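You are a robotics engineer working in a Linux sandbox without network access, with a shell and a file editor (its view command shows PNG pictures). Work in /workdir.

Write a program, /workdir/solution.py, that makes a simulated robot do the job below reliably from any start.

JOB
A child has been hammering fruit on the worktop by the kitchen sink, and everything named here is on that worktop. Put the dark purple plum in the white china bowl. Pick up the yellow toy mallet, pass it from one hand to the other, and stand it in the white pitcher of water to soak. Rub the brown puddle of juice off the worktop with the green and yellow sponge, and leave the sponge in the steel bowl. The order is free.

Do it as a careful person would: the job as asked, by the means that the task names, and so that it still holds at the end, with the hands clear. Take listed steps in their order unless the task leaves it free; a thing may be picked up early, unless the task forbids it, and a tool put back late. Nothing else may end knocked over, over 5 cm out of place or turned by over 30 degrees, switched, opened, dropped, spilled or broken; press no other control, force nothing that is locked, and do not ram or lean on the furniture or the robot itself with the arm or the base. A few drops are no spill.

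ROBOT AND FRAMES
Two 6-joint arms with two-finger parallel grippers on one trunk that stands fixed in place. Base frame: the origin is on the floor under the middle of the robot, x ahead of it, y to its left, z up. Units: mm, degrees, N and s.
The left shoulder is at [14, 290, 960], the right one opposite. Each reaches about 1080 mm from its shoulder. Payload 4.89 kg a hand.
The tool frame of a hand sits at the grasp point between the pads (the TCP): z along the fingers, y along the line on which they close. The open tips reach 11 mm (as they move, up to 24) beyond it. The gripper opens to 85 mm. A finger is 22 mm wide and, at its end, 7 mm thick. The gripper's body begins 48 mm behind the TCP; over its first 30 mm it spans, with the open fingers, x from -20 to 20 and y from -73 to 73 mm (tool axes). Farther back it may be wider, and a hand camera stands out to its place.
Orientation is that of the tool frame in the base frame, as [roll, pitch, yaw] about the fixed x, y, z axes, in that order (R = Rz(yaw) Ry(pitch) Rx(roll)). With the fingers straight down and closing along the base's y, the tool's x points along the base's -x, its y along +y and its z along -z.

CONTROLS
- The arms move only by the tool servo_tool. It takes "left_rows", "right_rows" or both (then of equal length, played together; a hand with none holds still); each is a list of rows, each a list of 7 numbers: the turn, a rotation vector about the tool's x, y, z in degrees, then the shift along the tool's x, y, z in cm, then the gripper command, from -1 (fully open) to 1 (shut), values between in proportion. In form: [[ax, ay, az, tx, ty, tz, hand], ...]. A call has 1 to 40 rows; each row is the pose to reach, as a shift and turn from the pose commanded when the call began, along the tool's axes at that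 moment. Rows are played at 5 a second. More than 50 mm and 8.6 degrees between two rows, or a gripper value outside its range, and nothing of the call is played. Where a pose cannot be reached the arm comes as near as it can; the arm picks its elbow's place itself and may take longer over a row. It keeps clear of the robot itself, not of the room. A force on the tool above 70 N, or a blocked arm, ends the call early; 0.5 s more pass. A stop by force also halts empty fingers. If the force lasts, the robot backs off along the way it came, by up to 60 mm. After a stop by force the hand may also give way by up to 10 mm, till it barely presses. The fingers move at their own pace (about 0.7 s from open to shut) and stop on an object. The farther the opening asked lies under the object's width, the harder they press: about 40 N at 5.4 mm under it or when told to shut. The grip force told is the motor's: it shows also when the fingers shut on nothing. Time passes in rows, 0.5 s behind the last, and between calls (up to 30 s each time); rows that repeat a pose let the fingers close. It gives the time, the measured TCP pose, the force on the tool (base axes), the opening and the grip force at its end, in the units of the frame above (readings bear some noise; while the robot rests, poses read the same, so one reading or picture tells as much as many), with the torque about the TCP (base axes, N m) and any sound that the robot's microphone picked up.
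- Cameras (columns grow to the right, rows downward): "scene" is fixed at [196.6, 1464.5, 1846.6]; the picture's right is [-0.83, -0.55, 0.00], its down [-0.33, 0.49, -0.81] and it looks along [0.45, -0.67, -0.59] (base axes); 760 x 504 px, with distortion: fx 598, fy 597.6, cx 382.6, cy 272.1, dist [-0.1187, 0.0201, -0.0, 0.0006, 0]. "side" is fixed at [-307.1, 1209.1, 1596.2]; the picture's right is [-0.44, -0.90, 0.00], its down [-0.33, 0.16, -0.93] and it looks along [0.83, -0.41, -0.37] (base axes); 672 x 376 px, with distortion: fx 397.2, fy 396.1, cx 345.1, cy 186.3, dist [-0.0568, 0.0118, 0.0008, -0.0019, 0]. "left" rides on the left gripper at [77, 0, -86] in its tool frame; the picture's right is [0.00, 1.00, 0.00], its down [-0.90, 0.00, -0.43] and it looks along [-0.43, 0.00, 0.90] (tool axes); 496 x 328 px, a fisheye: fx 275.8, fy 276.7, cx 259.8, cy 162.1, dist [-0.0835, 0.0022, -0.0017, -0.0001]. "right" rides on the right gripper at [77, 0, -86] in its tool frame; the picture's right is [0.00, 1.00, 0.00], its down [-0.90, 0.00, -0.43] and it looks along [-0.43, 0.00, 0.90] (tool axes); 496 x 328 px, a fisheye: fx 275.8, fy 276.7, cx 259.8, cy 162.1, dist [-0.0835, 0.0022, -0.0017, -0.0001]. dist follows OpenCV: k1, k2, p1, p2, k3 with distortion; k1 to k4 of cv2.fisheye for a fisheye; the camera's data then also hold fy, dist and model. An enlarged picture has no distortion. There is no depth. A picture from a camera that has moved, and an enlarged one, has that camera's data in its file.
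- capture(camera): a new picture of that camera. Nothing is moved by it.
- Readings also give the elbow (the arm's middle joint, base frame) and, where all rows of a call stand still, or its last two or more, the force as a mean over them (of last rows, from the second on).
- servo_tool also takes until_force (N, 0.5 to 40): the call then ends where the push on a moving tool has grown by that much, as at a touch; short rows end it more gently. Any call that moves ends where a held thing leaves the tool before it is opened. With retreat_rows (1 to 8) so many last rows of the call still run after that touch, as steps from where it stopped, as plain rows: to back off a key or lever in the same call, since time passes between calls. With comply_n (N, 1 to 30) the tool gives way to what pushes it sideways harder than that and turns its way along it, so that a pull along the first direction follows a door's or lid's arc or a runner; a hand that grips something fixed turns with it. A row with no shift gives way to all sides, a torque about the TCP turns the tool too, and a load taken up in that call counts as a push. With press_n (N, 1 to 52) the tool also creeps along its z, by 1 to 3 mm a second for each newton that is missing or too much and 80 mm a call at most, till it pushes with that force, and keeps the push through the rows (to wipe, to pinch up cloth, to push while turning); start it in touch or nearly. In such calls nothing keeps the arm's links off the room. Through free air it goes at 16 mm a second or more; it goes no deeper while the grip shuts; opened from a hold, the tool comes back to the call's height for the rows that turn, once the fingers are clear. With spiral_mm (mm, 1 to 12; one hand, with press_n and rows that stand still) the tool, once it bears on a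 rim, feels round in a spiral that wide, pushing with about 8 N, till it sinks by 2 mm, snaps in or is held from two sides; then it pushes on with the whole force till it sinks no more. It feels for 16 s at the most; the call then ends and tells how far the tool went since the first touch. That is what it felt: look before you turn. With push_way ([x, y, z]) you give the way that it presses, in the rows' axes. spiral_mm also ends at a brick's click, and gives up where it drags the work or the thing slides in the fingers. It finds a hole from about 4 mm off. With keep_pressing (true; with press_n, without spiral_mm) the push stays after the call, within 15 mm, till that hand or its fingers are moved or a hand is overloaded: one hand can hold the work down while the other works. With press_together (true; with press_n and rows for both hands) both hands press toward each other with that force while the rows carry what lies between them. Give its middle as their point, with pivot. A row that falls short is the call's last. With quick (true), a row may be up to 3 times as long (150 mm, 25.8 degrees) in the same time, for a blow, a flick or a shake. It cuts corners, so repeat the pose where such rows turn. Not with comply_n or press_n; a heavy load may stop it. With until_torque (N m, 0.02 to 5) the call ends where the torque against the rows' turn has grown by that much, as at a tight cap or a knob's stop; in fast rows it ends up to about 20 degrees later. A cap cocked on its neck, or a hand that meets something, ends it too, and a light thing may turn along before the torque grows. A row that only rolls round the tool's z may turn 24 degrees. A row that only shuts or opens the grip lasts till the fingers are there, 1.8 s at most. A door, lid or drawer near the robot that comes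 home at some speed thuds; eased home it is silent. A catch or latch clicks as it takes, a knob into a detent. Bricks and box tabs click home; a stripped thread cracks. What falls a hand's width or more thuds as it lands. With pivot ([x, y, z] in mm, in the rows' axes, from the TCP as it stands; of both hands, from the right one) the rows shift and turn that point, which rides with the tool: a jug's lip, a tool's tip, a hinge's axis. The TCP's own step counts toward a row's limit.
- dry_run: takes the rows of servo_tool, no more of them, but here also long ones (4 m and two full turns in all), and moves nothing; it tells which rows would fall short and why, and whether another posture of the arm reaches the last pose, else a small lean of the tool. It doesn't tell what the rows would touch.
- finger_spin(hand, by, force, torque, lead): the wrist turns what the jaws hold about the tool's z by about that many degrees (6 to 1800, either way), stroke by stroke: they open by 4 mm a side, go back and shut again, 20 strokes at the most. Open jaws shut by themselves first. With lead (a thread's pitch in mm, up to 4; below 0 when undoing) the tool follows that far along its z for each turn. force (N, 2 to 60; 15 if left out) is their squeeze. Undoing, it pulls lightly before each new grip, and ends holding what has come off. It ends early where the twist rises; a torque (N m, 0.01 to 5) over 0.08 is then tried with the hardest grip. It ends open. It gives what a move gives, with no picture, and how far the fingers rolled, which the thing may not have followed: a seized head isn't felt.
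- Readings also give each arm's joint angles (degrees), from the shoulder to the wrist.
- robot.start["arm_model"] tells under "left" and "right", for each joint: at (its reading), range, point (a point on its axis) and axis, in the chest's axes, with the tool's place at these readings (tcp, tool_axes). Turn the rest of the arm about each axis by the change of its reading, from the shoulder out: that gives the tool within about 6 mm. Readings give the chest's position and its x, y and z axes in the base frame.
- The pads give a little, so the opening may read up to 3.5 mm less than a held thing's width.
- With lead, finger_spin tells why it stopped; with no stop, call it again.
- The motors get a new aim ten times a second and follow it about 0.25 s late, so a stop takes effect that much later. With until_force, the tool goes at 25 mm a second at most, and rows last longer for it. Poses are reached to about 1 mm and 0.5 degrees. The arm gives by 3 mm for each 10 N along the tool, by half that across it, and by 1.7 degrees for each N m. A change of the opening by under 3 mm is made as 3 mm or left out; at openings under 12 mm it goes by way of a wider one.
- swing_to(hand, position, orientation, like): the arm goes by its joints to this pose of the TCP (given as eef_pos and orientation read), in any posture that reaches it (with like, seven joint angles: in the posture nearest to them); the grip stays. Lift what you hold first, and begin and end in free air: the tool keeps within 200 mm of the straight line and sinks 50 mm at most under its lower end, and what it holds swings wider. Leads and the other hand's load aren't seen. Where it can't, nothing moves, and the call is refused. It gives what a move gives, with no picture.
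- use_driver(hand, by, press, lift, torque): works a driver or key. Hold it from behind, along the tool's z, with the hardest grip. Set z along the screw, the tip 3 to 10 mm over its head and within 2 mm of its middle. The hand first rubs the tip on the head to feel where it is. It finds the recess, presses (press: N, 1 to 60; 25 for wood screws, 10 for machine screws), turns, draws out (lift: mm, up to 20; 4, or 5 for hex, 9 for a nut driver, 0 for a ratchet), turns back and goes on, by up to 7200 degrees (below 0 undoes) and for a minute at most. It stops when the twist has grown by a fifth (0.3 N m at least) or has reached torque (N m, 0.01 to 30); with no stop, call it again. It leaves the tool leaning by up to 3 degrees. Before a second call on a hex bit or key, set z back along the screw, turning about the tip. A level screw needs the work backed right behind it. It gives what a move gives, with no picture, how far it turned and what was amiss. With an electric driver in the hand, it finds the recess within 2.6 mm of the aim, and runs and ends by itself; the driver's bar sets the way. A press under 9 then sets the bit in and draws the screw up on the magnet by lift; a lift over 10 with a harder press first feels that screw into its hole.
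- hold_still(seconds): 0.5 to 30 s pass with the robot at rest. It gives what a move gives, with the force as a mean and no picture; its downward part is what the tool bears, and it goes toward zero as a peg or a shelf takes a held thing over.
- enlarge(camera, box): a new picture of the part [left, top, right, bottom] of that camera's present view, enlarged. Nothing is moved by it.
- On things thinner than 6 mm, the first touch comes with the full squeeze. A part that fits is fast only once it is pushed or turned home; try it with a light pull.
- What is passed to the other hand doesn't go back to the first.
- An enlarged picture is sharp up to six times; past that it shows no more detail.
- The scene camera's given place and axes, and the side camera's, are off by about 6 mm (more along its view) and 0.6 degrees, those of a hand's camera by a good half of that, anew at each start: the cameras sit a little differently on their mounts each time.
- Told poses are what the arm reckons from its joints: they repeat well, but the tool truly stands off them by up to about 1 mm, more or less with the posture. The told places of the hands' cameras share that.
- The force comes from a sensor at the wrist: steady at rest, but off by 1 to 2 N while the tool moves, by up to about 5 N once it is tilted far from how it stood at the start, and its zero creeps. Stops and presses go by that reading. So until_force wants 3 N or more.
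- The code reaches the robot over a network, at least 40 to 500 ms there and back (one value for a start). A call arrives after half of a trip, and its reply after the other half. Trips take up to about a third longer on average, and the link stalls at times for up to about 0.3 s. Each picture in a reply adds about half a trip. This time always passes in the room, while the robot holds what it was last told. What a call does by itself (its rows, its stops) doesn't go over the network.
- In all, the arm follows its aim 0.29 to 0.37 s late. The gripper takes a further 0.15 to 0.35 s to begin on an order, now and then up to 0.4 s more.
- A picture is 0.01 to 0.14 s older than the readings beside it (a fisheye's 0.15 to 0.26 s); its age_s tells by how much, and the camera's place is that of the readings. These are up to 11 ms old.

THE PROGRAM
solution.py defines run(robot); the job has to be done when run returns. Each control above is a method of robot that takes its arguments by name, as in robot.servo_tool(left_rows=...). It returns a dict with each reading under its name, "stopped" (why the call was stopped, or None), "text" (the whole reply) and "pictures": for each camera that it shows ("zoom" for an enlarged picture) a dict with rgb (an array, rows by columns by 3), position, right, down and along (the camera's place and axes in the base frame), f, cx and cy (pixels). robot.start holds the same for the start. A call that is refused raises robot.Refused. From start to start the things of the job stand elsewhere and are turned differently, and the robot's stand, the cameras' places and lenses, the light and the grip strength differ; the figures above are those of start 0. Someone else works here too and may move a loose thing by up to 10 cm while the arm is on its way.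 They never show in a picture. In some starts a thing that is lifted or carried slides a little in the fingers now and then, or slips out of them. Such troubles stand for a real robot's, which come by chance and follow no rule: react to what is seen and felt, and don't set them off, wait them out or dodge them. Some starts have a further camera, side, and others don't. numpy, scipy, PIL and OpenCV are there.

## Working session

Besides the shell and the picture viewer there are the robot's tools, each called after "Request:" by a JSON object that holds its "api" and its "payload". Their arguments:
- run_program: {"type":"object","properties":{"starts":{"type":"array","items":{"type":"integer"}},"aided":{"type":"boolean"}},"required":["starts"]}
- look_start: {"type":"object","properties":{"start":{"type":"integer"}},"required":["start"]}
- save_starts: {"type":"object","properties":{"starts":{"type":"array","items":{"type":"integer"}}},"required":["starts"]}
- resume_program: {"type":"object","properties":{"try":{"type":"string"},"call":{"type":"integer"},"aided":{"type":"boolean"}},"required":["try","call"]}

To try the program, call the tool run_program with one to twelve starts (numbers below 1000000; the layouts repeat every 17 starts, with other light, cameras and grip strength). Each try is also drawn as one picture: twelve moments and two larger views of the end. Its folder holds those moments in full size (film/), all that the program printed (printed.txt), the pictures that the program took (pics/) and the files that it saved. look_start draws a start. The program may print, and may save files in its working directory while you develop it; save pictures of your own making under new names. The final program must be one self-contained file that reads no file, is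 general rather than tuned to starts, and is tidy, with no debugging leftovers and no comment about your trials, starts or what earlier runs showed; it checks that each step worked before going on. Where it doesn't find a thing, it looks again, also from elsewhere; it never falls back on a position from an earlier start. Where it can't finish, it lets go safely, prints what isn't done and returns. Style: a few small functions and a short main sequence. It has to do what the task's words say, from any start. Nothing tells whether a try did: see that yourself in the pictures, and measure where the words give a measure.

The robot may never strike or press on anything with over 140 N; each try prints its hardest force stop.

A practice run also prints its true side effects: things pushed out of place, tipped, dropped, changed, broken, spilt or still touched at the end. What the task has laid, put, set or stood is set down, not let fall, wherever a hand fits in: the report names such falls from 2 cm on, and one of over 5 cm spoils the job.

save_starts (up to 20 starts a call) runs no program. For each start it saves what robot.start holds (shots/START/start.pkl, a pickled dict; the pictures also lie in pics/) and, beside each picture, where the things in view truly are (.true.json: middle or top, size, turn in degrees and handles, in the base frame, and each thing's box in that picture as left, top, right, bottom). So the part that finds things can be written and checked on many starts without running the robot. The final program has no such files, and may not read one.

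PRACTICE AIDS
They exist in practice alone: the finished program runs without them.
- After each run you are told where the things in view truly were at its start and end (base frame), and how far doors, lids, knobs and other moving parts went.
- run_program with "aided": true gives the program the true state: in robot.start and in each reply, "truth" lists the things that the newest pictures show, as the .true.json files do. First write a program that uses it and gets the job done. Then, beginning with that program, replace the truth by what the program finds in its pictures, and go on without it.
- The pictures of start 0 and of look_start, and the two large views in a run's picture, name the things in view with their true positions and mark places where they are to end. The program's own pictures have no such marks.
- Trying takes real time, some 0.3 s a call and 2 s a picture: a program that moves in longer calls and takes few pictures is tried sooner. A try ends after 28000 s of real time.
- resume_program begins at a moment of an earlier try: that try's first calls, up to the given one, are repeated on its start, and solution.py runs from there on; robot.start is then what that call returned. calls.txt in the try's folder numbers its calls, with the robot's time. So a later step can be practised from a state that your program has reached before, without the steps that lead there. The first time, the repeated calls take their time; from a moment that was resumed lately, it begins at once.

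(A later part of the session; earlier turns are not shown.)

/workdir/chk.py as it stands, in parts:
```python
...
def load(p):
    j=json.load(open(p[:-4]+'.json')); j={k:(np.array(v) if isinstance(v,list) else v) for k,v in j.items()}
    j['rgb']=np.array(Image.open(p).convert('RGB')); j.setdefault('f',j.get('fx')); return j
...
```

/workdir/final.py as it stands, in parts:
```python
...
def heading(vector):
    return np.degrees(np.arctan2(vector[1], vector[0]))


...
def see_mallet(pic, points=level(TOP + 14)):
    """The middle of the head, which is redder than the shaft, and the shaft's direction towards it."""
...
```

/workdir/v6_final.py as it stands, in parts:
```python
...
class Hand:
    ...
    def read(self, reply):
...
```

Request:
{"api": "run_program", "payload": {"starts": [104,106,111,112,116,271828,314159,577215]}}

```text
start 104: the program ran to its end; ended at 261 s after 116 calls; force stops 0; side effects: none; picture: runs/036_start104/film.png
truly, at the start (base frame, mm): plum middle [537.0, 299.0, 840.0], turned -157.0 degrees; sugar bowl middle [681.0, 192.0, 863.0], turned 0.0 degrees; toy mallet middle [644.0, -266.0, 832.0], turned 5.0 degrees; white pitcher middle [828.0, -22.0, 905.0], turned 0.0 degrees; appliance stand middle [820.0, 1135.0, 1087.0], turned -90.0 degrees; sponge middle [943.0, -193.0, 836.0]; steel bowl middle [890.0, 180.0, 856.0], turned -90.0 degrees
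truly, at the end (base frame, mm): plum middle [679.0, 194.0, 844.0], turned -174.0 degrees; sugar bowl middle [681.0, 192.0, 863.0], turned 0.0 degrees; toy mallet middle [796.0, 21.0, 1020.0], turned 80.0 degrees; white pitcher middle [828.0, -22.0, 905.0], turned 0.0 degrees; appliance stand middle [820.0, 1135.0, 1087.0], turned -90.0 degrees; sponge middle [889.0, 179.0, 858.0]; steel bowl middle [890.0, 180.0, 856.0], turned -90.0 degrees
truly, parts that move: dishwasher program dial turns from 0 (shut) to 240 (open) degrees: 0 at the start, 0 to 0 on the way, 0 at the end; sink cupboard right door turns from 0 (shut) to 100 (open) degrees: 0 at the start, 0 to 0 on the way, 0 at the end; hob left ring key slides from 0 (shut) to 2 (open) mm: -0 at the start, -0 to -0 on the way, -0 at the end; hob left minus key slides from 0 (shut) to 2 (open) mm: -0 at the start, -0 to -0 on the way, -0 at the end; hob left plus key slides from 0 (shut) to 2 (open) mm: -0 at the start, -0 to -0 on the way, -0 at the end; dishwasher door turns from 0 (shut) to 88 (open) degrees: -0 at the start, -0 to -0 on the way, -0 at the end; tap lever turns from 0 (shut) to 40 (open) degrees: 0 at the start, 0 to 0 on the way, 0 at the end; tap spout turns from 0 (shut) to 60 (open) degrees: 0 at the start, 0 to 0 on the way, 0 at the end

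start 106: the program ran to its end; ended at 305 s after 129 calls; force stops 0; side effects: none; picture: runs/036_start106/film.png
truly, at the start (base frame, mm): plum middle [678.0, 18.0, 840.0], turned 4.0 degrees; sugar bowl middle [680.0, 150.0, 863.0], turned -102.0 degrees; toy mallet middle [594.0, -89.0, 832.0], turned -88.0 degrees; white pitcher middle [857.0, -27.0, 905.0], turned 62.0 degrees; appliance stand middle [820.0, 1135.0, 1087.0], turned -90.0 degrees; sponge middle [906.0, -190.0, 836.0]; steel bowl middle [849.0, 195.0, 856.0], turned -177.0 degrees
truly, at the end (base frame, mm): plum middle [679.0, 150.0, 844.0], turned -73.0 degrees; sugar bowl middle [680.0, 150.0, 863.0], turned -102.0 degrees; toy mallet middle [813.0, 31.0, 1020.0], turned 78.0 degrees; white pitcher middle [857.0, -27.0, 905.0], turned 62.0 degrees; appliance stand middle [820.0, 1135.0, 1087.0], turned -90.0 degrees; sponge middle [850.0, 193.0, 859.0]; steel bowl middle [849.0, 195.0, 856.0], turned -177.0 degrees
truly, parts that move: dishwasher program dial turns from 0 (shut) to 240 (open) degrees: 0 at the start, 0 to 0 on the way, 0 at the end; hob left ring key slides from 0 (shut) to 2 (open) mm: -0 at the start, -0 to -0 on the way, -0 at the end; hob left minus key slides from 0 (shut) to 2 (open) mm: -0 at the start, -0 to -0 on the way, -0 at the end; hob left plus key slides from 0 (shut) to 2 (open) mm: -0 at the start, -0 to -0 on the way, -0 at the end; dishwasher door turns from 0 (shut) to 88 (open) degrees: -0 at the start, -0 to -0 on the way, -0 at the end; tap spout turns from 0 (shut) to 60 (open) degrees: 0 at the start, 0 to 0 on the way, 0 at the end; tap lever turns from 0 (shut) to 40 (open) degrees: 0 at the start, 0 to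 0 on the way, 0 at the end; dishwasher power button slides from 0 (shut) to 2 (open) mm: -0 at the start, -0 to -0 on the way, -0 at the end

start 111: the program ran to its end; ended at 275 s after 116 calls; force stops 0; side effects: none; picture: runs/036_start111/film.png
truly, at the start (base frame, mm): plum middle [472.0, 462.0, 840.0], turned -68.0 degrees; sugar bowl middle [654.0, 195.0, 863.0], turned -39.0 degrees; toy mallet middle [602.0, -220.0, 832.0], turned -1.0 degrees; white pitcher middle [832.0, -20.0, 905.0], turned 83.0 degrees; appliance stand middle [770.0, 1185.0, 1087.0], turned -90.0 degrees; sponge middle [825.0, -165.0, 836.0]; steel bowl middle [842.0, 254.0, 856.0], turned 91.0 degrees
truly, at the end (base frame, mm): plum middle [655.0, 195.0, 844.0], turned -87.0 degrees; sugar bowl middle [655.0, 195.0, 863.0], turned -39.0 degrees; toy mallet middle [779.0, 40.0, 1020.0], turned 70.0 degrees; white pitcher middle [832.0, -20.0, 905.0], turned 83.0 degrees; appliance stand middle [770.0, 1185.0, 1087.0], turned -90.0 degrees; sponge middle [843.0, 254.0, 858.0]; steel bowl middle [842.0, 254.0, 856.0], turned 91.0 degrees
truly, parts that move: dishwasher program dial turns from 0 (shut) to 240 (open) degrees: 0 at the start, 0 to 0 on the way, 0 at the end; sink cupboard right door turns from 0 (shut) to 100 (open) degrees: 0 at the start, 0 to 0 on the way, 0 at the end; hob left ring key slides from 0 (shut) to 2 (open) mm: -0 at the start, -0 to -0 on the way, -0 at the end; hob left minus key slides from 0 (shut) to 2 (open) mm: -0 at the start, -0 to -0 on the way, -0 at the end; hob left plus key slides from 0 (shut) to 2 (open) mm: -0 at the start, -0 to -0 on the way, -0 at the end; dishwasher door turns from 0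 (shut) to 88 (open) degrees: -0 at the start, -0 to -0 on the way, -0 at the end; tap lever turns from 0 (shut) to 40 (open) degrees: 0 at the start, 0 to 0 on the way, 0 at the end; tap spout turns from 0 (shut) to 60 (open) degrees: 0 at the start, 0 to 0 on the way, 0 at the end

start 112: the program ran to its end; ended at 278 s after 132 calls; force stops 0; side effects: none; picture: runs/036_start112/film.png
truly, at the start (base frame, mm): plum middle [556.0, 370.0, 840.0], turned -65.0 degrees; sugar bowl middle [680.0, 200.0, 863.0], turned -102.0 degrees; toy mallet middle [562.0, -183.0, 832.0], turned 18.0 degrees; white pitcher middle [861.0, 45.0, 905.0], turned -5.0 degrees; appliance stand middle [820.0, 1185.0, 1087.0], turned -90.0 degrees; sponge middle [800.0, -98.0, 836.0]; steel bowl middle [890.0, 230.0, 856.0], turned -90.0 degrees; hob left ring key middle [710.0, -350.0, 825.0], slid to -0.0 (shut 0.0, open 2.0)
truly, at the end (base frame, mm): plum middle [679.0, 201.0, 844.0], turned -77.0 degrees; sugar bowl middle [680.0, 200.0, 863.0], turned -102.0 degrees; toy mallet middle [826.0, 77.0, 1020.0], turned 81.0 degrees; white pitcher middle [861.0, 45.0, 905.0], turned -5.0 degrees; appliance stand middle [820.0, 1185.0, 1087.0], turned -90.0 degrees; sponge middle [890.0, 230.0, 858.0]; steel bowl middle [890.0, 230.0, 856.0], turned -90.0 degrees
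truly, parts that move: hob left ring key slides from 0 (shut) to 2 (open) mm: -0 at the start, -0 to -0 on the way, -0 at the end; dishwasher program dial turns from 0 (shut) to 240 (open) degrees: 0 at the start, 0 to 0 on the way, 0 at the end; sink cupboard right door turns from 0 (shut) to 100 (open) degrees: 0 at the start, 0 to 0 on the way, 0 at the end; hob left minus key slides from 0 (shut) to 2 (open) mm: -0 at the start, -0 to -0 on the way, -0 at the end; hob left plus key slides from 0 (shut) to 2 (open) mm: -0 at the start, -0 to -0 on the way, -0 at the end; dishwasher door turns from 0 (shut) to 88 (open) degrees: -0 at the start, -0 to -0 on the way, -0 at the end; tap lever turns from 0 (shut) to 40 (open) degrees: 0 at the start, 0 to 0 on the way, 0 at the end; tap spout turns from 0 (shut) to 60 (open) degrees: 0 at the start, 0 to 0 on the way, 0 at the end

start 116: the program ran to its end; ended at 250 s after 116 calls; force stops 0; side effects: none; picture: runs/036_start116/film.png
truly, at the start (base frame, mm): plum middle [573.0, 173.0, 840.0], turned 106.0 degrees; sugar bowl middle [725.0, 146.0, 863.0], turned -63.0 degrees; toy mallet middle [601.0, -365.0, 832.0], turned -25.0 degrees; white pitcher middle [838.0, -89.0, 905.0], turned 31.0 degrees; appliance stand middle [870.0, 1085.0, 1087.0], turned -90.0 degrees; sponge middle [761.0, -248.0, 836.0]; steel bowl middle [907.0, 150.0, 856.0], turned 1.0 degrees
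truly, at the end (base frame, mm): plum middle [724.0, 147.0, 844.0], turned 82.0 degrees; sugar bowl middle [725.0, 146.0, 863.0], turned -63.0 degrees; toy mallet middle [807.0, -29.0, 1020.0], turned 73.0 degrees; white pitcher middle [838.0, -89.0, 905.0], turned 31.0 degrees; appliance stand middle [870.0, 1085.0, 1087.0], turned -90.0 degrees; sponge middle [907.0, 150.0, 859.0]; steel bowl middle [907.0, 150.0, 856.0], turned 1.0 degrees
truly, parts that move: dishwasher program dial turns from 0 (shut) to 240 (open) degrees: 0 at the start, 0 to 0 on the way, 0 at the end; hob left ring key slides from 0 (shut) to 2 (open) mm: -0 at the start, -0 to -0 on the way, -0 at the end; hob left minus key slides from 0 (shut) to 2 (open) mm: -0 at the start, -0 to -0 on the way, -0 at the end; hob left plus key slides from 0 (shut) to 2 (open) mm: -0 at the start, -0 to -0 on the way, -0 at the end; dishwasher door turns from 0 (shut) to 88 (open) degrees: -0 at the start, -0 to -0 on the way, -0 at the end; tap spout turns from 0 (shut) to 60 (open) degrees: 0 at the start, 0 to 0 on the way, 0 at the end; tap lever turns from 0 (shut) to 40 (open) degrees: 0 at the start, 0 to 0 on the way, 0 at the end; dishwasher power button slides from 0 (shut) to 2 (open) mm: -0 at the start, -0 to -0 on the way, -0 at the end

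start 271828: the program ran to its end; ended at 303 s after 131 calls; force stops 0; side effects: none; picture: runs/036_start271828/film.png
truly, at the start (base frame, mm): plum middle [469.0, 326.0, 840.0], turned -155.0 degrees; sugar bowl middle [630.0, 200.0, 863.0], turned -102.0 degrees; toy mallet middle [499.0, -230.0, 832.0], turned -27.0 degrees; white pitcher middle [856.0, 16.0, 905.0], turned -107.0 degrees; appliance stand middle [770.0, 1185.0, 1087.0], turned -90.0 degrees; sponge middle [877.0, -165.0, 836.0]; steel bowl middle [875.0, 218.0, 856.0], turned -12.0 degrees
truly, at the end (base frame, mm): plum middle [628.0, 199.0, 844.0], turned -168.0 degrees; sugar bowl middle [630.0, 201.0, 863.0], turned -103.0 degrees; toy mallet middle [796.0, 40.0, 1021.0], turned 71.0 degrees; white pitcher middle [856.0, 16.0, 905.0], turned -107.0 degrees; appliance stand middle [770.0, 1185.0, 1087.0], turned -90.0 degrees; sponge middle [877.0, 216.0, 858.0]; steel bowl middle [875.0, 218.0, 856.0], turned -12.0 degrees
truly, parts that move: dishwasher program dial turns from 0 (shut) to 240 (open) degrees: 0 at the start, 0 to 0 on the way, 0 at the end; sink cupboard right door turns from 0 (shut) to 100 (open) degrees: 0 at the start, 0 to 0 on the way, 0 at the end; hob left ring key slides from 0 (shut) to 2 (open) mm: -0 at the start, -0 to -0 on the way, -0 at the end; hob left minus key slides from 0 (shut) to 2 (open) mm: -0 at the start, -0 to -0 on the way, -0 at the end; hob left plus key slides from 0 (shut) to 2 (open) mm: -0 at the start, -0 to -0 on the way, -0 at the end; dishwasher door turns from 0 (shut) to 88 (open) degrees: -0 at the start, -0 to -0 on the way, -0 at the end; tap lever turns from 0 (shut) to 40 (open) degrees: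 0 at the start, 0 to 0 on the way, 0 at the end; tap spout turns from 0 (shut) to 60 (open) degrees: 0 at the start, 0 to 0 on the way, 0 at the end

start 314159: the program ran to its end; ended at 348 s after 136 calls; force stops 0; side effects: none; picture: runs/036_start314159/film.png
truly, at the start (base frame, mm): plum middle [590.0, 253.0, 840.0], turned 5.0 degrees; sugar bowl middle [730.0, 100.0, 863.0], turned -102.0 degrees; toy mallet middle [602.0, -242.0, 832.0], turned 15.0 degrees; white pitcher middle [880.0, -87.0, 905.0], turned 26.0 degrees; appliance stand middle [870.0, 1085.0, 1087.0], turned -90.0 degrees; sponge middle [907.0, -227.0, 836.0]; steel bowl middle [986.0, 109.0, 856.0], turned 83.0 degrees
truly, at the end (base frame, mm): plum middle [731.0, 99.0, 844.0], turned -25.0 degrees; sugar bowl middle [730.0, 100.0, 863.0], turned -101.0 degrees; toy mallet middle [847.0, -36.0, 1020.0], turned 76.0 degrees; white pitcher middle [880.0, -87.0, 905.0], turned 26.0 degrees; appliance stand middle [870.0, 1085.0, 1087.0], turned -90.0 degrees; sponge middle [994.0, 107.0, 858.0]; steel bowl middle [986.0, 109.0, 856.0], turned 83.0 degrees
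truly, parts that move: dishwasher program dial turns from 0 (shut) to 240 (open) degrees: 0 at the start, 0 to 0 on the way, 0 at the end; sink cupboard right door turns from 0 (shut) to 100 (open) degrees: 0 at the start, 0 to 0 on the way, 0 at the end; hob left ring key slides from 0 (shut) to 2 (open) mm: -0 at the start, -0 to -0 on the way, -0 at the end; hob left minus key slides from 0 (shut) to 2 (open) mm: -0 at the start, -0 to -0 on the way, -0 at the end; hob left plus key slides from 0 (shut) to 2 (open) mm: -0 at the start, -0 to -0 on the way, -0 at the end; dishwasher door turns from 0 (shut) to 88 (open) degrees: -0 at the start, -0 to -0 on the way, -0 at the end; tap lever turns from 0 (shut) to 40 (open) degrees: 0 at the start, 0 to 0 on the way, 0 at the end; tap spout turns from 0 (shut) to 60 (open) degrees: 0 at the start, 0 to 0 on the way, 0 at the end

start 577215: the program ran to its end; ended at 271 s after 117 calls; force stops 0; side effects: none; picture: runs/036_start577215/film.png
truly, at the start (base frame, mm): plum middle [573.0, 173.0, 840.0], turned 106.0 degrees; sugar bowl middle [725.0, 146.0, 863.0], turned -63.0 degrees; toy mallet middle [601.0, -365.0, 832.0], turned -25.0 degrees; white pitcher middle [838.0, -89.0, 905.0], turned 31.0 degrees; appliance stand middle [870.0, 1085.0, 1087.0], turned -90.0 degrees; sponge middle [761.0, -248.0, 836.0]; steel bowl middle [907.0, 150.0, 856.0], turned 1.0 degrees
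truly, at the end (base frame, mm): plum middle [727.0, 147.0, 844.0], turned 86.0 degrees; sugar bowl middle [726.0, 146.0, 863.0], turned -60.0 degrees; toy mallet middle [808.0, -28.0, 1020.0], turned 71.0 degrees; white pitcher middle [838.0, -89.0, 905.0], turned 31.0 degrees; appliance stand middle [870.0, 1085.0, 1087.0], turned -90.0 degrees; sponge middle [910.0, 152.0, 859.0]; steel bowl middle [907.0, 150.0, 856.0], turned 1.0 degrees
truly, parts that move: dishwasher program dial turns from 0 (shut) to 240 (open) degrees: 0 at the start, 0 to 0 on the way, 0 at the end; hob left ring key slides from 0 (shut) to 2 (open) mm: -0 at the start, -0 to -0 on the way, -0 at the end; hob left minus key slides from 0 (shut) to 2 (open) mm: -0 at the start, -0 to -0 on the way, -0 at the end; hob left plus key slides from 0 (shut) to 2 (open) mm: -0 at the start, -0 to -0 on the way, -0 at the end; dishwasher door turns from 0 (shut) to 88 (open) degrees: -0 at the start, -0 to -0 on the way, -0 at the end; tap spout turns from 0 (shut) to 60 (open) degrees: 0 at the start, 0 to 0 on the way, 0 at the end; tap lever turns from 0 (shut) to 40 (open) degrees: 0 at the start, 0 to 0 on the way, 0 at the end; dishwasher power button slides from 0 (shut) to 2 (open) mm: -0 at the start, -0 to -0 on the way, -0 at the end
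```

```bash
cd /workdir && cmp solution.py v6_final.py && cmp solution.py runs/036_start104/solution.py && echo "final file in place"; python3 chk.py 036; python3 - <<'E'
exec(open('chk.py').read().split('tiles=[]')[0])
# short outline of each try: L/R = close look by that hand, | = lookout, w = wipe check
for d in sorted(glob.glob('runs/03[36]_*')):
    out=''
    for p in sorted(glob.glob(d+'/pics/*.png')):
        n=os.path.basename(p)[:-4]
        if n.startswith('000'): continue
        q=json.load(open(p[:-4]+'.json'))['position']
        out+=('|' if 'left' in n else '' if out[-1]=='|' else 'w') if q[2]>1350 else 'H' if q[2]>1280 else n[4].upper()
    print(f'{d[5:]:18}',out)
E
grep -nE "open\(|pickle|truth|import |start [0-9]|TODO|debug" solution.py
```

```text
final file in place
runs/036_start104 puddle 14032 left at end [] printed 
runs/036_start106 puddle 14656 left at end [] printed 
runs/036_start111 puddle 14084 left at end [] printed 
runs/036_start112 puddle 14080 left at end [48] printed 
runs/036_start116 puddle 14440 left at end [] printed 
runs/036_start271828 puddle 12436 left at end [] printed 
runs/036_start314159 puddle 14416 left at end [] printed 
runs/036_start577215 puddle 14524 left at end [] printed 
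033_start102       |LLLLL||RR||RRRLLwLLLL|RRHRRRR|
033_start103       |LLLLL||RR||RRRLLwLLLL|RRHRRRR|
033_start105       |LLLLL|||RRRLLwLLLL|RRHRRRR|
033_start108       |LLLLL|||RRRLLwLLLL|RR||RRHRRRR|
033_start109       |LLLLL||RR||RRRLLwLLLL|RRHRRRR|
033_start110       |LLLLL|||RRRLLwLLLL|RRHRRRR|
033_start113       |LLLLL||RR||||RR||RRRLLwLLLL|RRHRRRR|
033_start114       |LLLLL|||RRRLLwLLLL|RRHRRRR|
033_start115       |LLLLL|||RRRLLwLLLL|RRHRRRR|
033_start117       |LLLLL|||RRRLLwLLLL|RRHRRRR|
033_start118       |LLLLL||RR||RRRLLwLLLL|RRHRRRR|
033_start124       |LLLLL||RR|||RRRLLwLLLL|RRHRRRR|
036_start104       |LLLLL|||RRRLLwLLLL|RRHRRRR|
036_start106       |LLLLL||RR|||RRRLLwLLLL|RRHRRRR|
036_start111       |LLLLL|||RRRLLwLLLL|RRHRRRR|
036_start112       |LLLLL||RR|||RRRLLwLLLL|RRHRRRR|
036_start116       |LLLLL|||RRRLLwLLLL|RRHRRRR|
036_start271828    |LLLLL|||RRRLLwLLLL|RR||RRHRRRR|
036_start314159    |LLLLL||RR||RRRLLwLLLL|RRHRRRR|
036_start577215    |LLLLL|||RRRLLwLLLL|RRHRRRR|
6:from collections import namedtuple
7:from contextlib import suppress
9:import cv2
10:import numpy as np
11:from scipy.spatial.transform import Rotation
```

View /workdir/v/a.png

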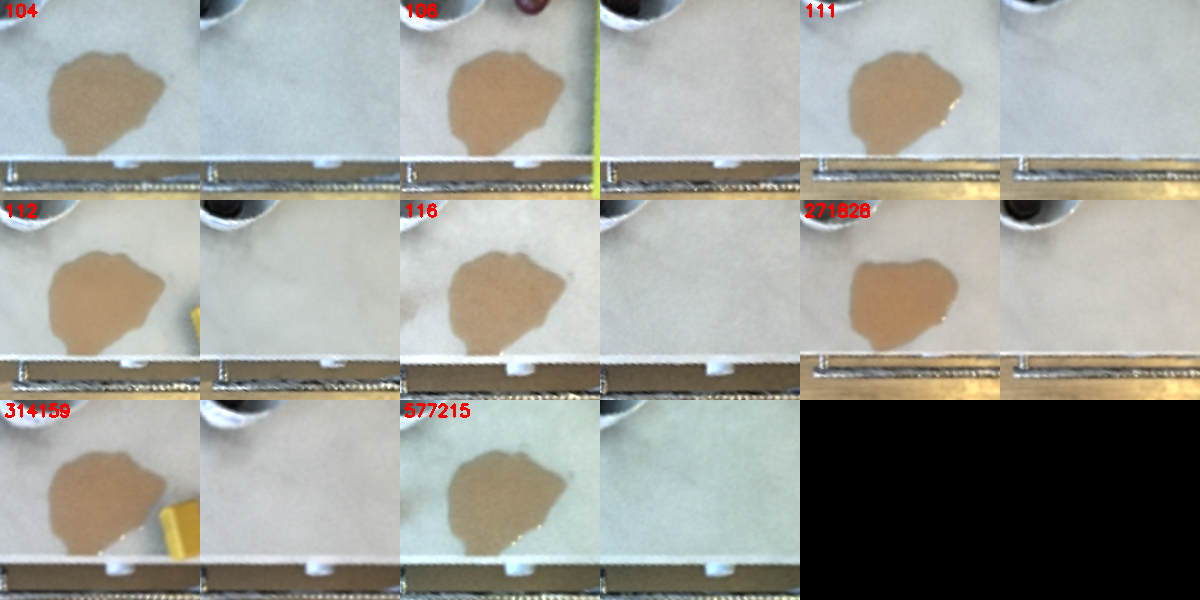

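```bash
cd /workdir && for d in 033_start124 036_start106 036_start112; do echo -n "$d: "; sed -n 31,44p runs/$d/calls.txt | awk '{printf "%s:%s:%s ",$1,$2,substr($4,1,3)}'; echo; done; echo -n "271828: "; sed -n 78,94p runs/036_start271828/calls.txt | awk '{printf "%s:%s:%s ",$1,$2,substr($4,1,3)}'; cp runs/035_start108/solution.py solution.py; echo; cat solution.py
```

```text
033_start124: 31:52.9:ser 32:52.9:cap 33:54.5:ser 34:57.3:ser 35:59.2:ser 36:61.3:ser 37:66.5:ser 38:69.6:ser 39:69.7:cap 40:69.7:cap 41:70.5:cap 42:70.5:cap 43:71.3:cap 44:71.4:cap 
036_start106: 31:67.7:ser 32:68.0:cap 33:70.6:ser 34:78.8:ser 35:82.1:ser 36:82.4:cap 37:82.7:cap 38:83.8:cap 39:84.1:cap 40:85.2:cap 41:85.6:cap 42:89.7:ser 43:93.9:ser 44:94.2:cap 
036_start112: 31:54.5:ser 32:54.6:cap 33:56.3:ser 34:59.1:ser 35:61.0:ser 36:63.7:ser 37:65.7:ser 38:67.0:ser 39:69.0:ser 40:74.9:ser 41:75.0:cap 42:75.2:cap 43:76.1:cap 44:76.3:cap 
271828: 78:169.1:ser 79:176.4:ser 80:176.6:cap 81:179.3:ser 82:179.5:cap 83:181.3:ser 84:184.3:ser 85:186.6:ser 86:189.4:ser 87:192.7:ser 88:198.0:ser 89:198.2:cap 90:198.6:cap 91:199.7:cap 92:200.1:cap 93:204.2:ser 94:210.8:ser 
def run(robot):
    s = robot.start
    print(s.get('stopped'), s['right_eef_pos'], s['right_finger_gap'], s['right_gripper_force'], [l for l in s.get('text', '').splitlines() if 'sound' in l or 'heard' in l])
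```

Request:
{"api": "resume_program", "payload": {"try": "033_start124", "call": 36}}

```text
start 124: the program ran to its end; ended at 61 s after 0 calls; force stops 0; side effects: none; picture: runs/037_start124/film.png
truly, at the start (base frame, mm): plum middle [598.0, 283.0, 840.0], turned 108.0 degrees; sugar bowl middle [691.0, 143.0, 863.0], turned 65.0 degrees; toy mallet middle [646.0, -297.0, 832.0], turned 22.0 degrees; white pitcher middle [906.0, -78.0, 905.0], turned -121.0 degrees; appliance stand middle [870.0, 1085.0, 1087.0], turned -90.0 degrees; sponge middle [945.0, -243.0, 836.0]; steel bowl middle [981.0, 144.0, 856.0], turned 77.0 degrees
truly, at the end (base frame, mm): plum middle [688.0, 142.0, 844.0], turned 87.0 degrees; sugar bowl middle [691.0, 143.0, 863.0], turned 65.0 degrees; toy mallet middle [607.0, -311.0, 832.0], turned 13.0 degrees; white pitcher middle [906.0, -78.0, 905.0], turned -121.0 degrees; appliance stand middle [870.0, 1085.0, 1087.0], turned -90.0 degrees; sponge middle [945.0, -243.0, 836.0]; steel bowl middle [981.0, 144.0, 856.0], turned 77.0 degrees; hob left ring key middle [760.0, -450.0, 825.0], slid to -0.0 (shut 0.0, open 2.0); hob left minus key middle [760.0, -550.0, 825.0], slid to -0.0 (shut 0.0, open 2.0); dishwasher program dial middle [548.0, -95.0, 697.0], turned to 0.0 degrees (shut 0.0, open 240.0); hob left plus key middle [760.0, -590.0, 825.0], slid to -0.0 (shut 0.0, open 2.0)
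truly, parts that move: dishwasher program dial turns from 0 (shut) to 240 (open) degrees: 0 at the start, 0 to 0 on the way, 0 at the end; sink cupboard right door turns from 0 (shut) to 100 (open) degrees: 0 at the start, 0 to 0 on the way, 0 at the end; hob left ring key slides from 0 (shut) to 2 (open) mm: -0 at the start, -0 to -0 on the way, -0 at the end; hob left minus key slides from 0 (shut) to 2 (open) mm: -0 at the start, -0 to -0 on the way, -0 at the end; hob left plus key slides from 0 (shut) to 2 (open) mm: -0 at the start, -0 to -0 on the way, -0 at the end; dishwasher door turns from 0 (shut) to 88 (open) degrees: -0 at the start, -0 to -0 on the way, -0 at the end
stopped in row 9 (right hand): the held thing left the tool; the commanded pose is now the measured one [625.5, -258.9, 1049.7] 13.9 0.0 ['heard: thud']
```

Request:
{"api": "resume_program", "payload": {"try": "036_start112", "call": 37}}

```text
start 112: the program ran to its end; ended at 66 s after 0 calls; force stops 0; side effects: toy rake is still touched; picture: runs/038_start112/film.png
truly, at the start (base frame, mm): plum middle [556.0, 370.0, 840.0], turned -65.0 degrees; sugar bowl middle [680.0, 200.0, 863.0], turned -102.0 degrees; toy mallet middle [562.0, -183.0, 832.0], turned 18.0 degrees; white pitcher middle [861.0, 45.0, 905.0], turned -5.0 degrees; appliance stand middle [820.0, 1185.0, 1087.0], turned -90.0 degrees; sponge middle [800.0, -98.0, 836.0]; steel bowl middle [890.0, 230.0, 856.0], turned -90.0 degrees; hob left ring key middle [710.0, -350.0, 825.0], slid to -0.0 (shut 0.0, open 2.0)
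truly, at the end (base frame, mm): plum middle [679.0, 201.0, 844.0], turned -77.0 degrees; sugar bowl middle [680.0, 200.0, 863.0], turned -102.0 degrees; toy mallet middle [569.0, -254.0, 1035.0], turned 4.0 degrees; white pitcher middle [861.0, 45.0, 905.0], turned -5.0 degrees; appliance stand middle [820.0, 1185.0, 1087.0], turned -90.0 degrees; sponge middle [800.0, -98.0, 836.0]; steel bowl middle [890.0, 230.0, 856.0], turned -90.0 degrees; hob left ring key middle [710.0, -350.0, 825.0], slid to -0.0 (shut 0.0, open 2.0); hob left minus key middle [710.0, -450.0, 825.0], slid to -0.0 (shut 0.0, open 2.0); hob left plus key middle [710.0, -490.0, 825.0], slid to -0.0 (shut 0.0, open 2.0); dishwasher program dial middle [498.0, 5.0, 697.0], turned to 0.0 degrees (shut 0.0, open 240.0)
truly, parts that move: hob left ring key slides from 0 (shut) to 2 (open) mm: -0 at the start, -0 to -0 on the way, -0 at the end; dishwasher program dial turns from 0 (shut) to 240 (open) degrees: 0 at the start, 0 to 0 on the way, 0 at the end; sink cupboard right door turns from 0 (shut) to 100 (open) degrees: 0 at the start, 0 to 0 on the way, 0 at the end; hob left minus key slides from 0 (shut) to 2 (open) mm: -0 at the start, -0 to -0 on the way, -0 at the end; hob left plus key slides from 0 (shut) to 2 (open) mm: -0 at the start, -0 to -0 on the way, -0 at the end; dishwasher door turns from 0 (shut) to 88 (open) degrees: -0 at the start, -0 to -0 on the way, -0 at the end
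None [559.6, -206.4, 1049.9] 23.7 35.3 []
```

Request:
{"api": "resume_program", "payload": {"try": "036_start271828", "call": 86}}

```text
start 271828: the program ran to its end; ended at 190 s after 0 calls; force stops 0; side effects: toy rake is still touched; picture: runs/039_start271828/film.png
truly, at the start (base frame, mm): plum middle [469.0, 326.0, 840.0], turned -155.0 degrees; sugar bowl middle [630.0, 200.0, 863.0], turned -102.0 degrees; toy mallet middle [499.0, -230.0, 832.0], turned -27.0 degrees; white pitcher middle [856.0, 16.0, 905.0], turned -107.0 degrees; appliance stand middle [770.0, 1185.0, 1087.0], turned -90.0 degrees; sponge middle [877.0, -165.0, 836.0]; steel bowl middle [875.0, 218.0, 856.0], turned -12.0 degrees
truly, at the end (base frame, mm): plum middle [628.0, 199.0, 844.0], turned -168.0 degrees; sugar bowl middle [630.0, 201.0, 863.0], turned -103.0 degrees; toy mallet middle [494.0, -228.0, 1034.0], turned -28.0 degrees; white pitcher middle [856.0, 16.0, 905.0], turned -107.0 degrees; appliance stand middle [770.0, 1185.0, 1087.0], turned -90.0 degrees; sponge middle [877.0, 216.0, 858.0]; steel bowl middle [875.0, 218.0, 856.0], turned -12.0 degrees; hob left ring key middle [660.0, -350.0, 825.0], slid to -0.0 (shut 0.0, open 2.0); hob left minus key middle [660.0, -450.0, 825.0], slid to -0.0 (shut 0.0, open 2.0); hob left plus key middle [660.0, -490.0, 825.0], slid to -0.0 (shut 0.0, open 2.0); dishwasher program dial middle [448.0, 5.0, 697.0], turned to 0.0 degrees (shut 0.0, open 240.0)
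truly, parts that move: dishwasher program dial turns from 0 (shut) to 240 (open) degrees: 0 at the start, 0 to 0 on the way, 0 at the end; sink cupboard right door turns from 0 (shut) to 100 (open) degrees: 0 at the start, 0 to 0 on the way, 0 at the end; hob left ring key slides from 0 (shut) to 2 (open) mm: -0 at the start, -0 to -0 on the way, -0 at the end; hob left minus key slides from 0 (shut) to 2 (open) mm: -0 at the start, -0 to -0 on the way, -0 at the end; hob left plus key slides from 0 (shut) to 2 (open) mm: -0 at the start, -0 to -0 on the way, -0 at the end; dishwasher door turns from 0 (shut) to 88 (open) degrees: -0 at the start, -0 to -0 on the way, -0 at the end; tap lever turns from 0 (shut) to 40 (open) degrees: 0 at the start, 0 to 0 on the way, 0 at the end; tap spout turns from 0 (shut) to 60 (open) degrees: 0 at the start, 0 to 0 on the way, 0 at the end
None [507.1, -190.4, 1049.7] 23.9 29.8 []
```

```bash
cd /workdir && python3 - <<'E'
exec(open('chk.py').read().split('tiles=[]')[0])
ims=[]
for p in sorted(glob.glob('runs/036_start106/pics/*_right.png'))[1:8]:
    l=load(p); m=S.see_mallet(l); print(os.path.basename(p),l['position'].round(),m and (m[0][:2].round().tolist(),round(S.heading(m[1])))); ims.append(l['rgb'])
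Image.fromarray(np.vstack([np.hstack(ims[2:4]),np.hstack(ims[4:6])])).save('v/b.png')
E
```

```text
005_right.png [ 400. -286. 1389.] ([736.0, -85.0], -2)
032_right.png [ 400. -286. 1389.] ([736.0, -85.0], -2)
034_right.png [ 400. -286. 1389.] ([736.0, -85.0], -2)
039_right.png [ 750.  -85. 1136.] ([747.0, -88.0], -2)
041_right.png [758. -88. 981.] None
048_right.png [ 401. -286. 1389.] ([813.0, -143.0], -1)
050_right.png [ 400. -286. 1389.] ([813.0, -144.0], -1)
```

View /workdir/v/b.png

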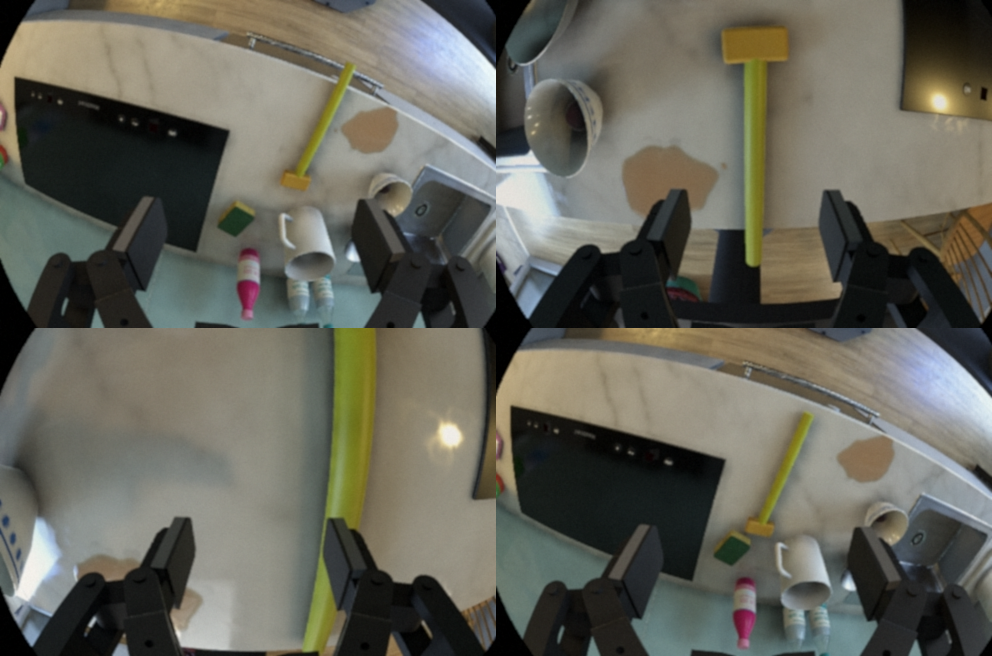

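Request:
{"api": "resume_program", "payload": {"try": "036_start112", "call": 38}}

```text
start 112: the program ran to its end; ended at 68 s after 0 calls; force stops 0; side effects: toy rake is still touched; picture: runs/040_start112/film.png
truly, at the start (base frame, mm): plum middle [556.0, 370.0, 840.0], turned -65.0 degrees; sugar bowl middle [680.0, 200.0, 863.0], turned -102.0 degrees; toy mallet middle [562.0, -183.0, 832.0], turned 18.0 degrees; white pitcher middle [861.0, 45.0, 905.0], turned -5.0 degrees; appliance stand middle [820.0, 1185.0, 1087.0], turned -90.0 degrees; sponge middle [800.0, -98.0, 836.0]; steel bowl middle [890.0, 230.0, 856.0], turned -90.0 degrees; hob left ring key middle [710.0, -350.0, 825.0], slid to -0.0 (shut 0.0, open 2.0)
truly, at the end (base frame, mm): plum middle [679.0, 201.0, 844.0], turned -77.0 degrees; sugar bowl middle [680.0, 200.0, 863.0], turned -102.0 degrees; toy mallet middle [569.0, -254.0, 857.0], turned 4.0 degrees; white pitcher middle [861.0, 45.0, 905.0], turned -5.0 degrees; appliance stand middle [820.0, 1185.0, 1087.0], turned -90.0 degrees; sponge middle [800.0, -98.0, 836.0]; steel bowl middle [890.0, 230.0, 856.0], turned -90.0 degrees; dishwasher program dial middle [498.0, 5.0, 697.0], turned to 0.0 degrees (shut 0.0, open 240.0); hob left minus key middle [710.0, -450.0, 825.0], slid to -0.0 (shut 0.0, open 2.0)
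truly, parts that move: hob left ring key slides from 0 (shut) to 2 (open) mm: -0 at the start, -0 to -0 on the way, -0 at the end; hob left plus key slides from 0 (shut) to 2 (open) mm: -0 at the start, -0 to -0 on the way, -0 at the end; dishwasher program dial turns from 0 (shut) to 240 (open) degrees: 0 at the start, 0 to 0 on the way, 0 at the end; hob left minus key slides from 0 (shut) to 2 (open) mm: -0 at the start, -0 to -0 on the way, -0 at the end
None [560.3, -206.1, 872.5] 23.7 35.3 []
```

Request:
{"api": "resume_program", "payload": {"try": "036_start271828", "call": 87}}

```text
start 271828: the program ran to its end; ended at 197 s after 0 calls; force stops 0; side effects: toy rake is still touched; picture: runs/041_start271828/film.png
truly, at the start (base frame, mm): plum middle [469.0, 326.0, 840.0], turned -155.0 degrees; sugar bowl middle [630.0, 200.0, 863.0], turned -102.0 degrees; toy mallet middle [499.0, -230.0, 832.0], turned -27.0 degrees; white pitcher middle [856.0, 16.0, 905.0], turned -107.0 degrees; appliance stand middle [770.0, 1185.0, 1087.0], turned -90.0 degrees; sponge middle [877.0, -165.0, 836.0]; steel bowl middle [875.0, 218.0, 856.0], turned -12.0 degrees
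truly, at the end (base frame, mm): plum middle [628.0, 199.0, 844.0], turned -168.0 degrees; sugar bowl middle [630.0, 201.0, 863.0], turned -103.0 degrees; toy mallet middle [619.0, -122.0, 1034.0], turned 124.0 degrees; white pitcher middle [856.0, 16.0, 905.0], turned -107.0 degrees; appliance stand middle [770.0, 1185.0, 1087.0], turned -90.0 degrees; sponge middle [877.0, 216.0, 858.0]; steel bowl middle [875.0, 218.0, 856.0], turned -12.0 degrees; hob left ring key middle [660.0, -350.0, 825.0], slid to -0.0 (shut 0.0, open 2.0); hob left minus key middle [660.0, -450.0, 825.0], slid to -0.0 (shut 0.0, open 2.0); dishwasher program dial middle [448.0, 5.0, 697.0], turned to 0.0 degrees (shut 0.0, open 240.0); hob left plus key middle [660.0, -490.0, 825.0], slid to -0.0 (shut 0.0, open 2.0); hand wash bottle middle [1000.0, -60.0, 940.0], turned -103.0 degrees
truly, parts that move: hob left ring key slides from 0 (shut) to 2 (open) mm: -0 at the start, -0 to -0 on the way, -0 at the end; hob left minus key slides from 0 (shut) to 2 (open) mm: -0 at the start, -0 to -0 on the way, -0 at the end; hob left plus key slides from 0 (shut) to 2 (open) mm: -0 at the start, -0 to -0 on the way, -0 at the end; dishwasher program dial turns from 0 (shut) to 240 (open) degrees: 0 at the start, 0 to 0 on the way, 0 at the end
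None [590.2, -149.5, 1050.0] 23.9 29.8 []
```

```bash
cd /workdir && cp v6_final.py solution.py && cmp solution.py runs/036_start104/solution.py && echo "final restored"; python3 - <<'E'
exec(open('chk.py').read().split('tiles=[]')[0])
ims=[]
for s in (112,271828):
    seq=[]
    for p in sorted(glob.glob(f'runs/036_start{s}/pics/*_right.png'))[1:]:
        l=load(p)
        if l['position'][2]>1350:
            m=S.see_mallet(l); seq.append((os.path.basename(p)[:3],m and (m[0][:2].round().tolist(),round(S.heading(m[1]))),l))
    print(s,[q[:2] for q in seq])
    k=next(i for i,q in enumerate(seq) if q[1] and np.hypot(*(np.array(q[1][0])-seq[0][1][0]))>20)
    ims.append(np.hstack([seq[k-1][2]['rgb'],seq[k][2]['rgb']]))
Image.fromarray(np.vstack(ims)).save('v/b.png')
E
```

```text
final restored
112 [('004', ([508.0, -48.0], 104)), ('031', ([508.0, -48.0], 104)), ('033', ([508.0, -48.0], 104)), ('053', ([552.0, -110.0], 86)), ('055', ([552.0, -110.0], 86)), ('057', ([553.0, -110.0], 86)), ('100', ([553.0, -110.0], 86)), ('117', ([553.0, -110.0], 86)), ('163', None)]
271828 [('004', ([574.0, -107.0], 59)), ('032', ([574.0, -107.0], 59)), ('034', ([574.0, -107.0], 59)), ('037', ([574.0, -107.0], 59)), ('083', ([574.0, -107.0], 59)), ('100', ([573.0, -107.0], 59)), ('116', ([551.0, -81.0], 74)), ('118', ([551.0, -81.0], 74)), ('164', None)]
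```

View /workdir/v/b.png

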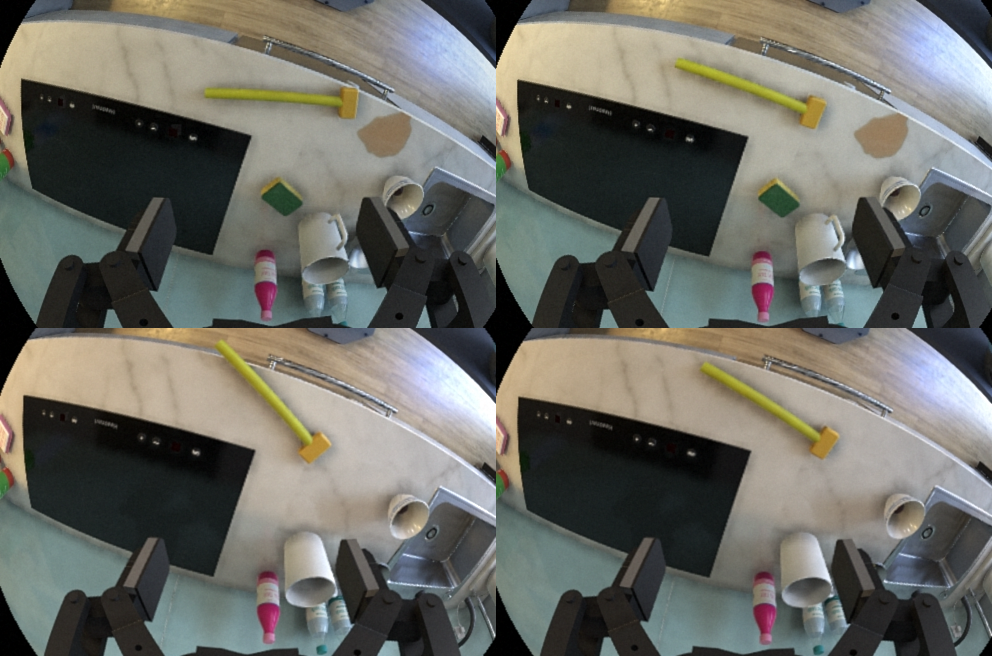

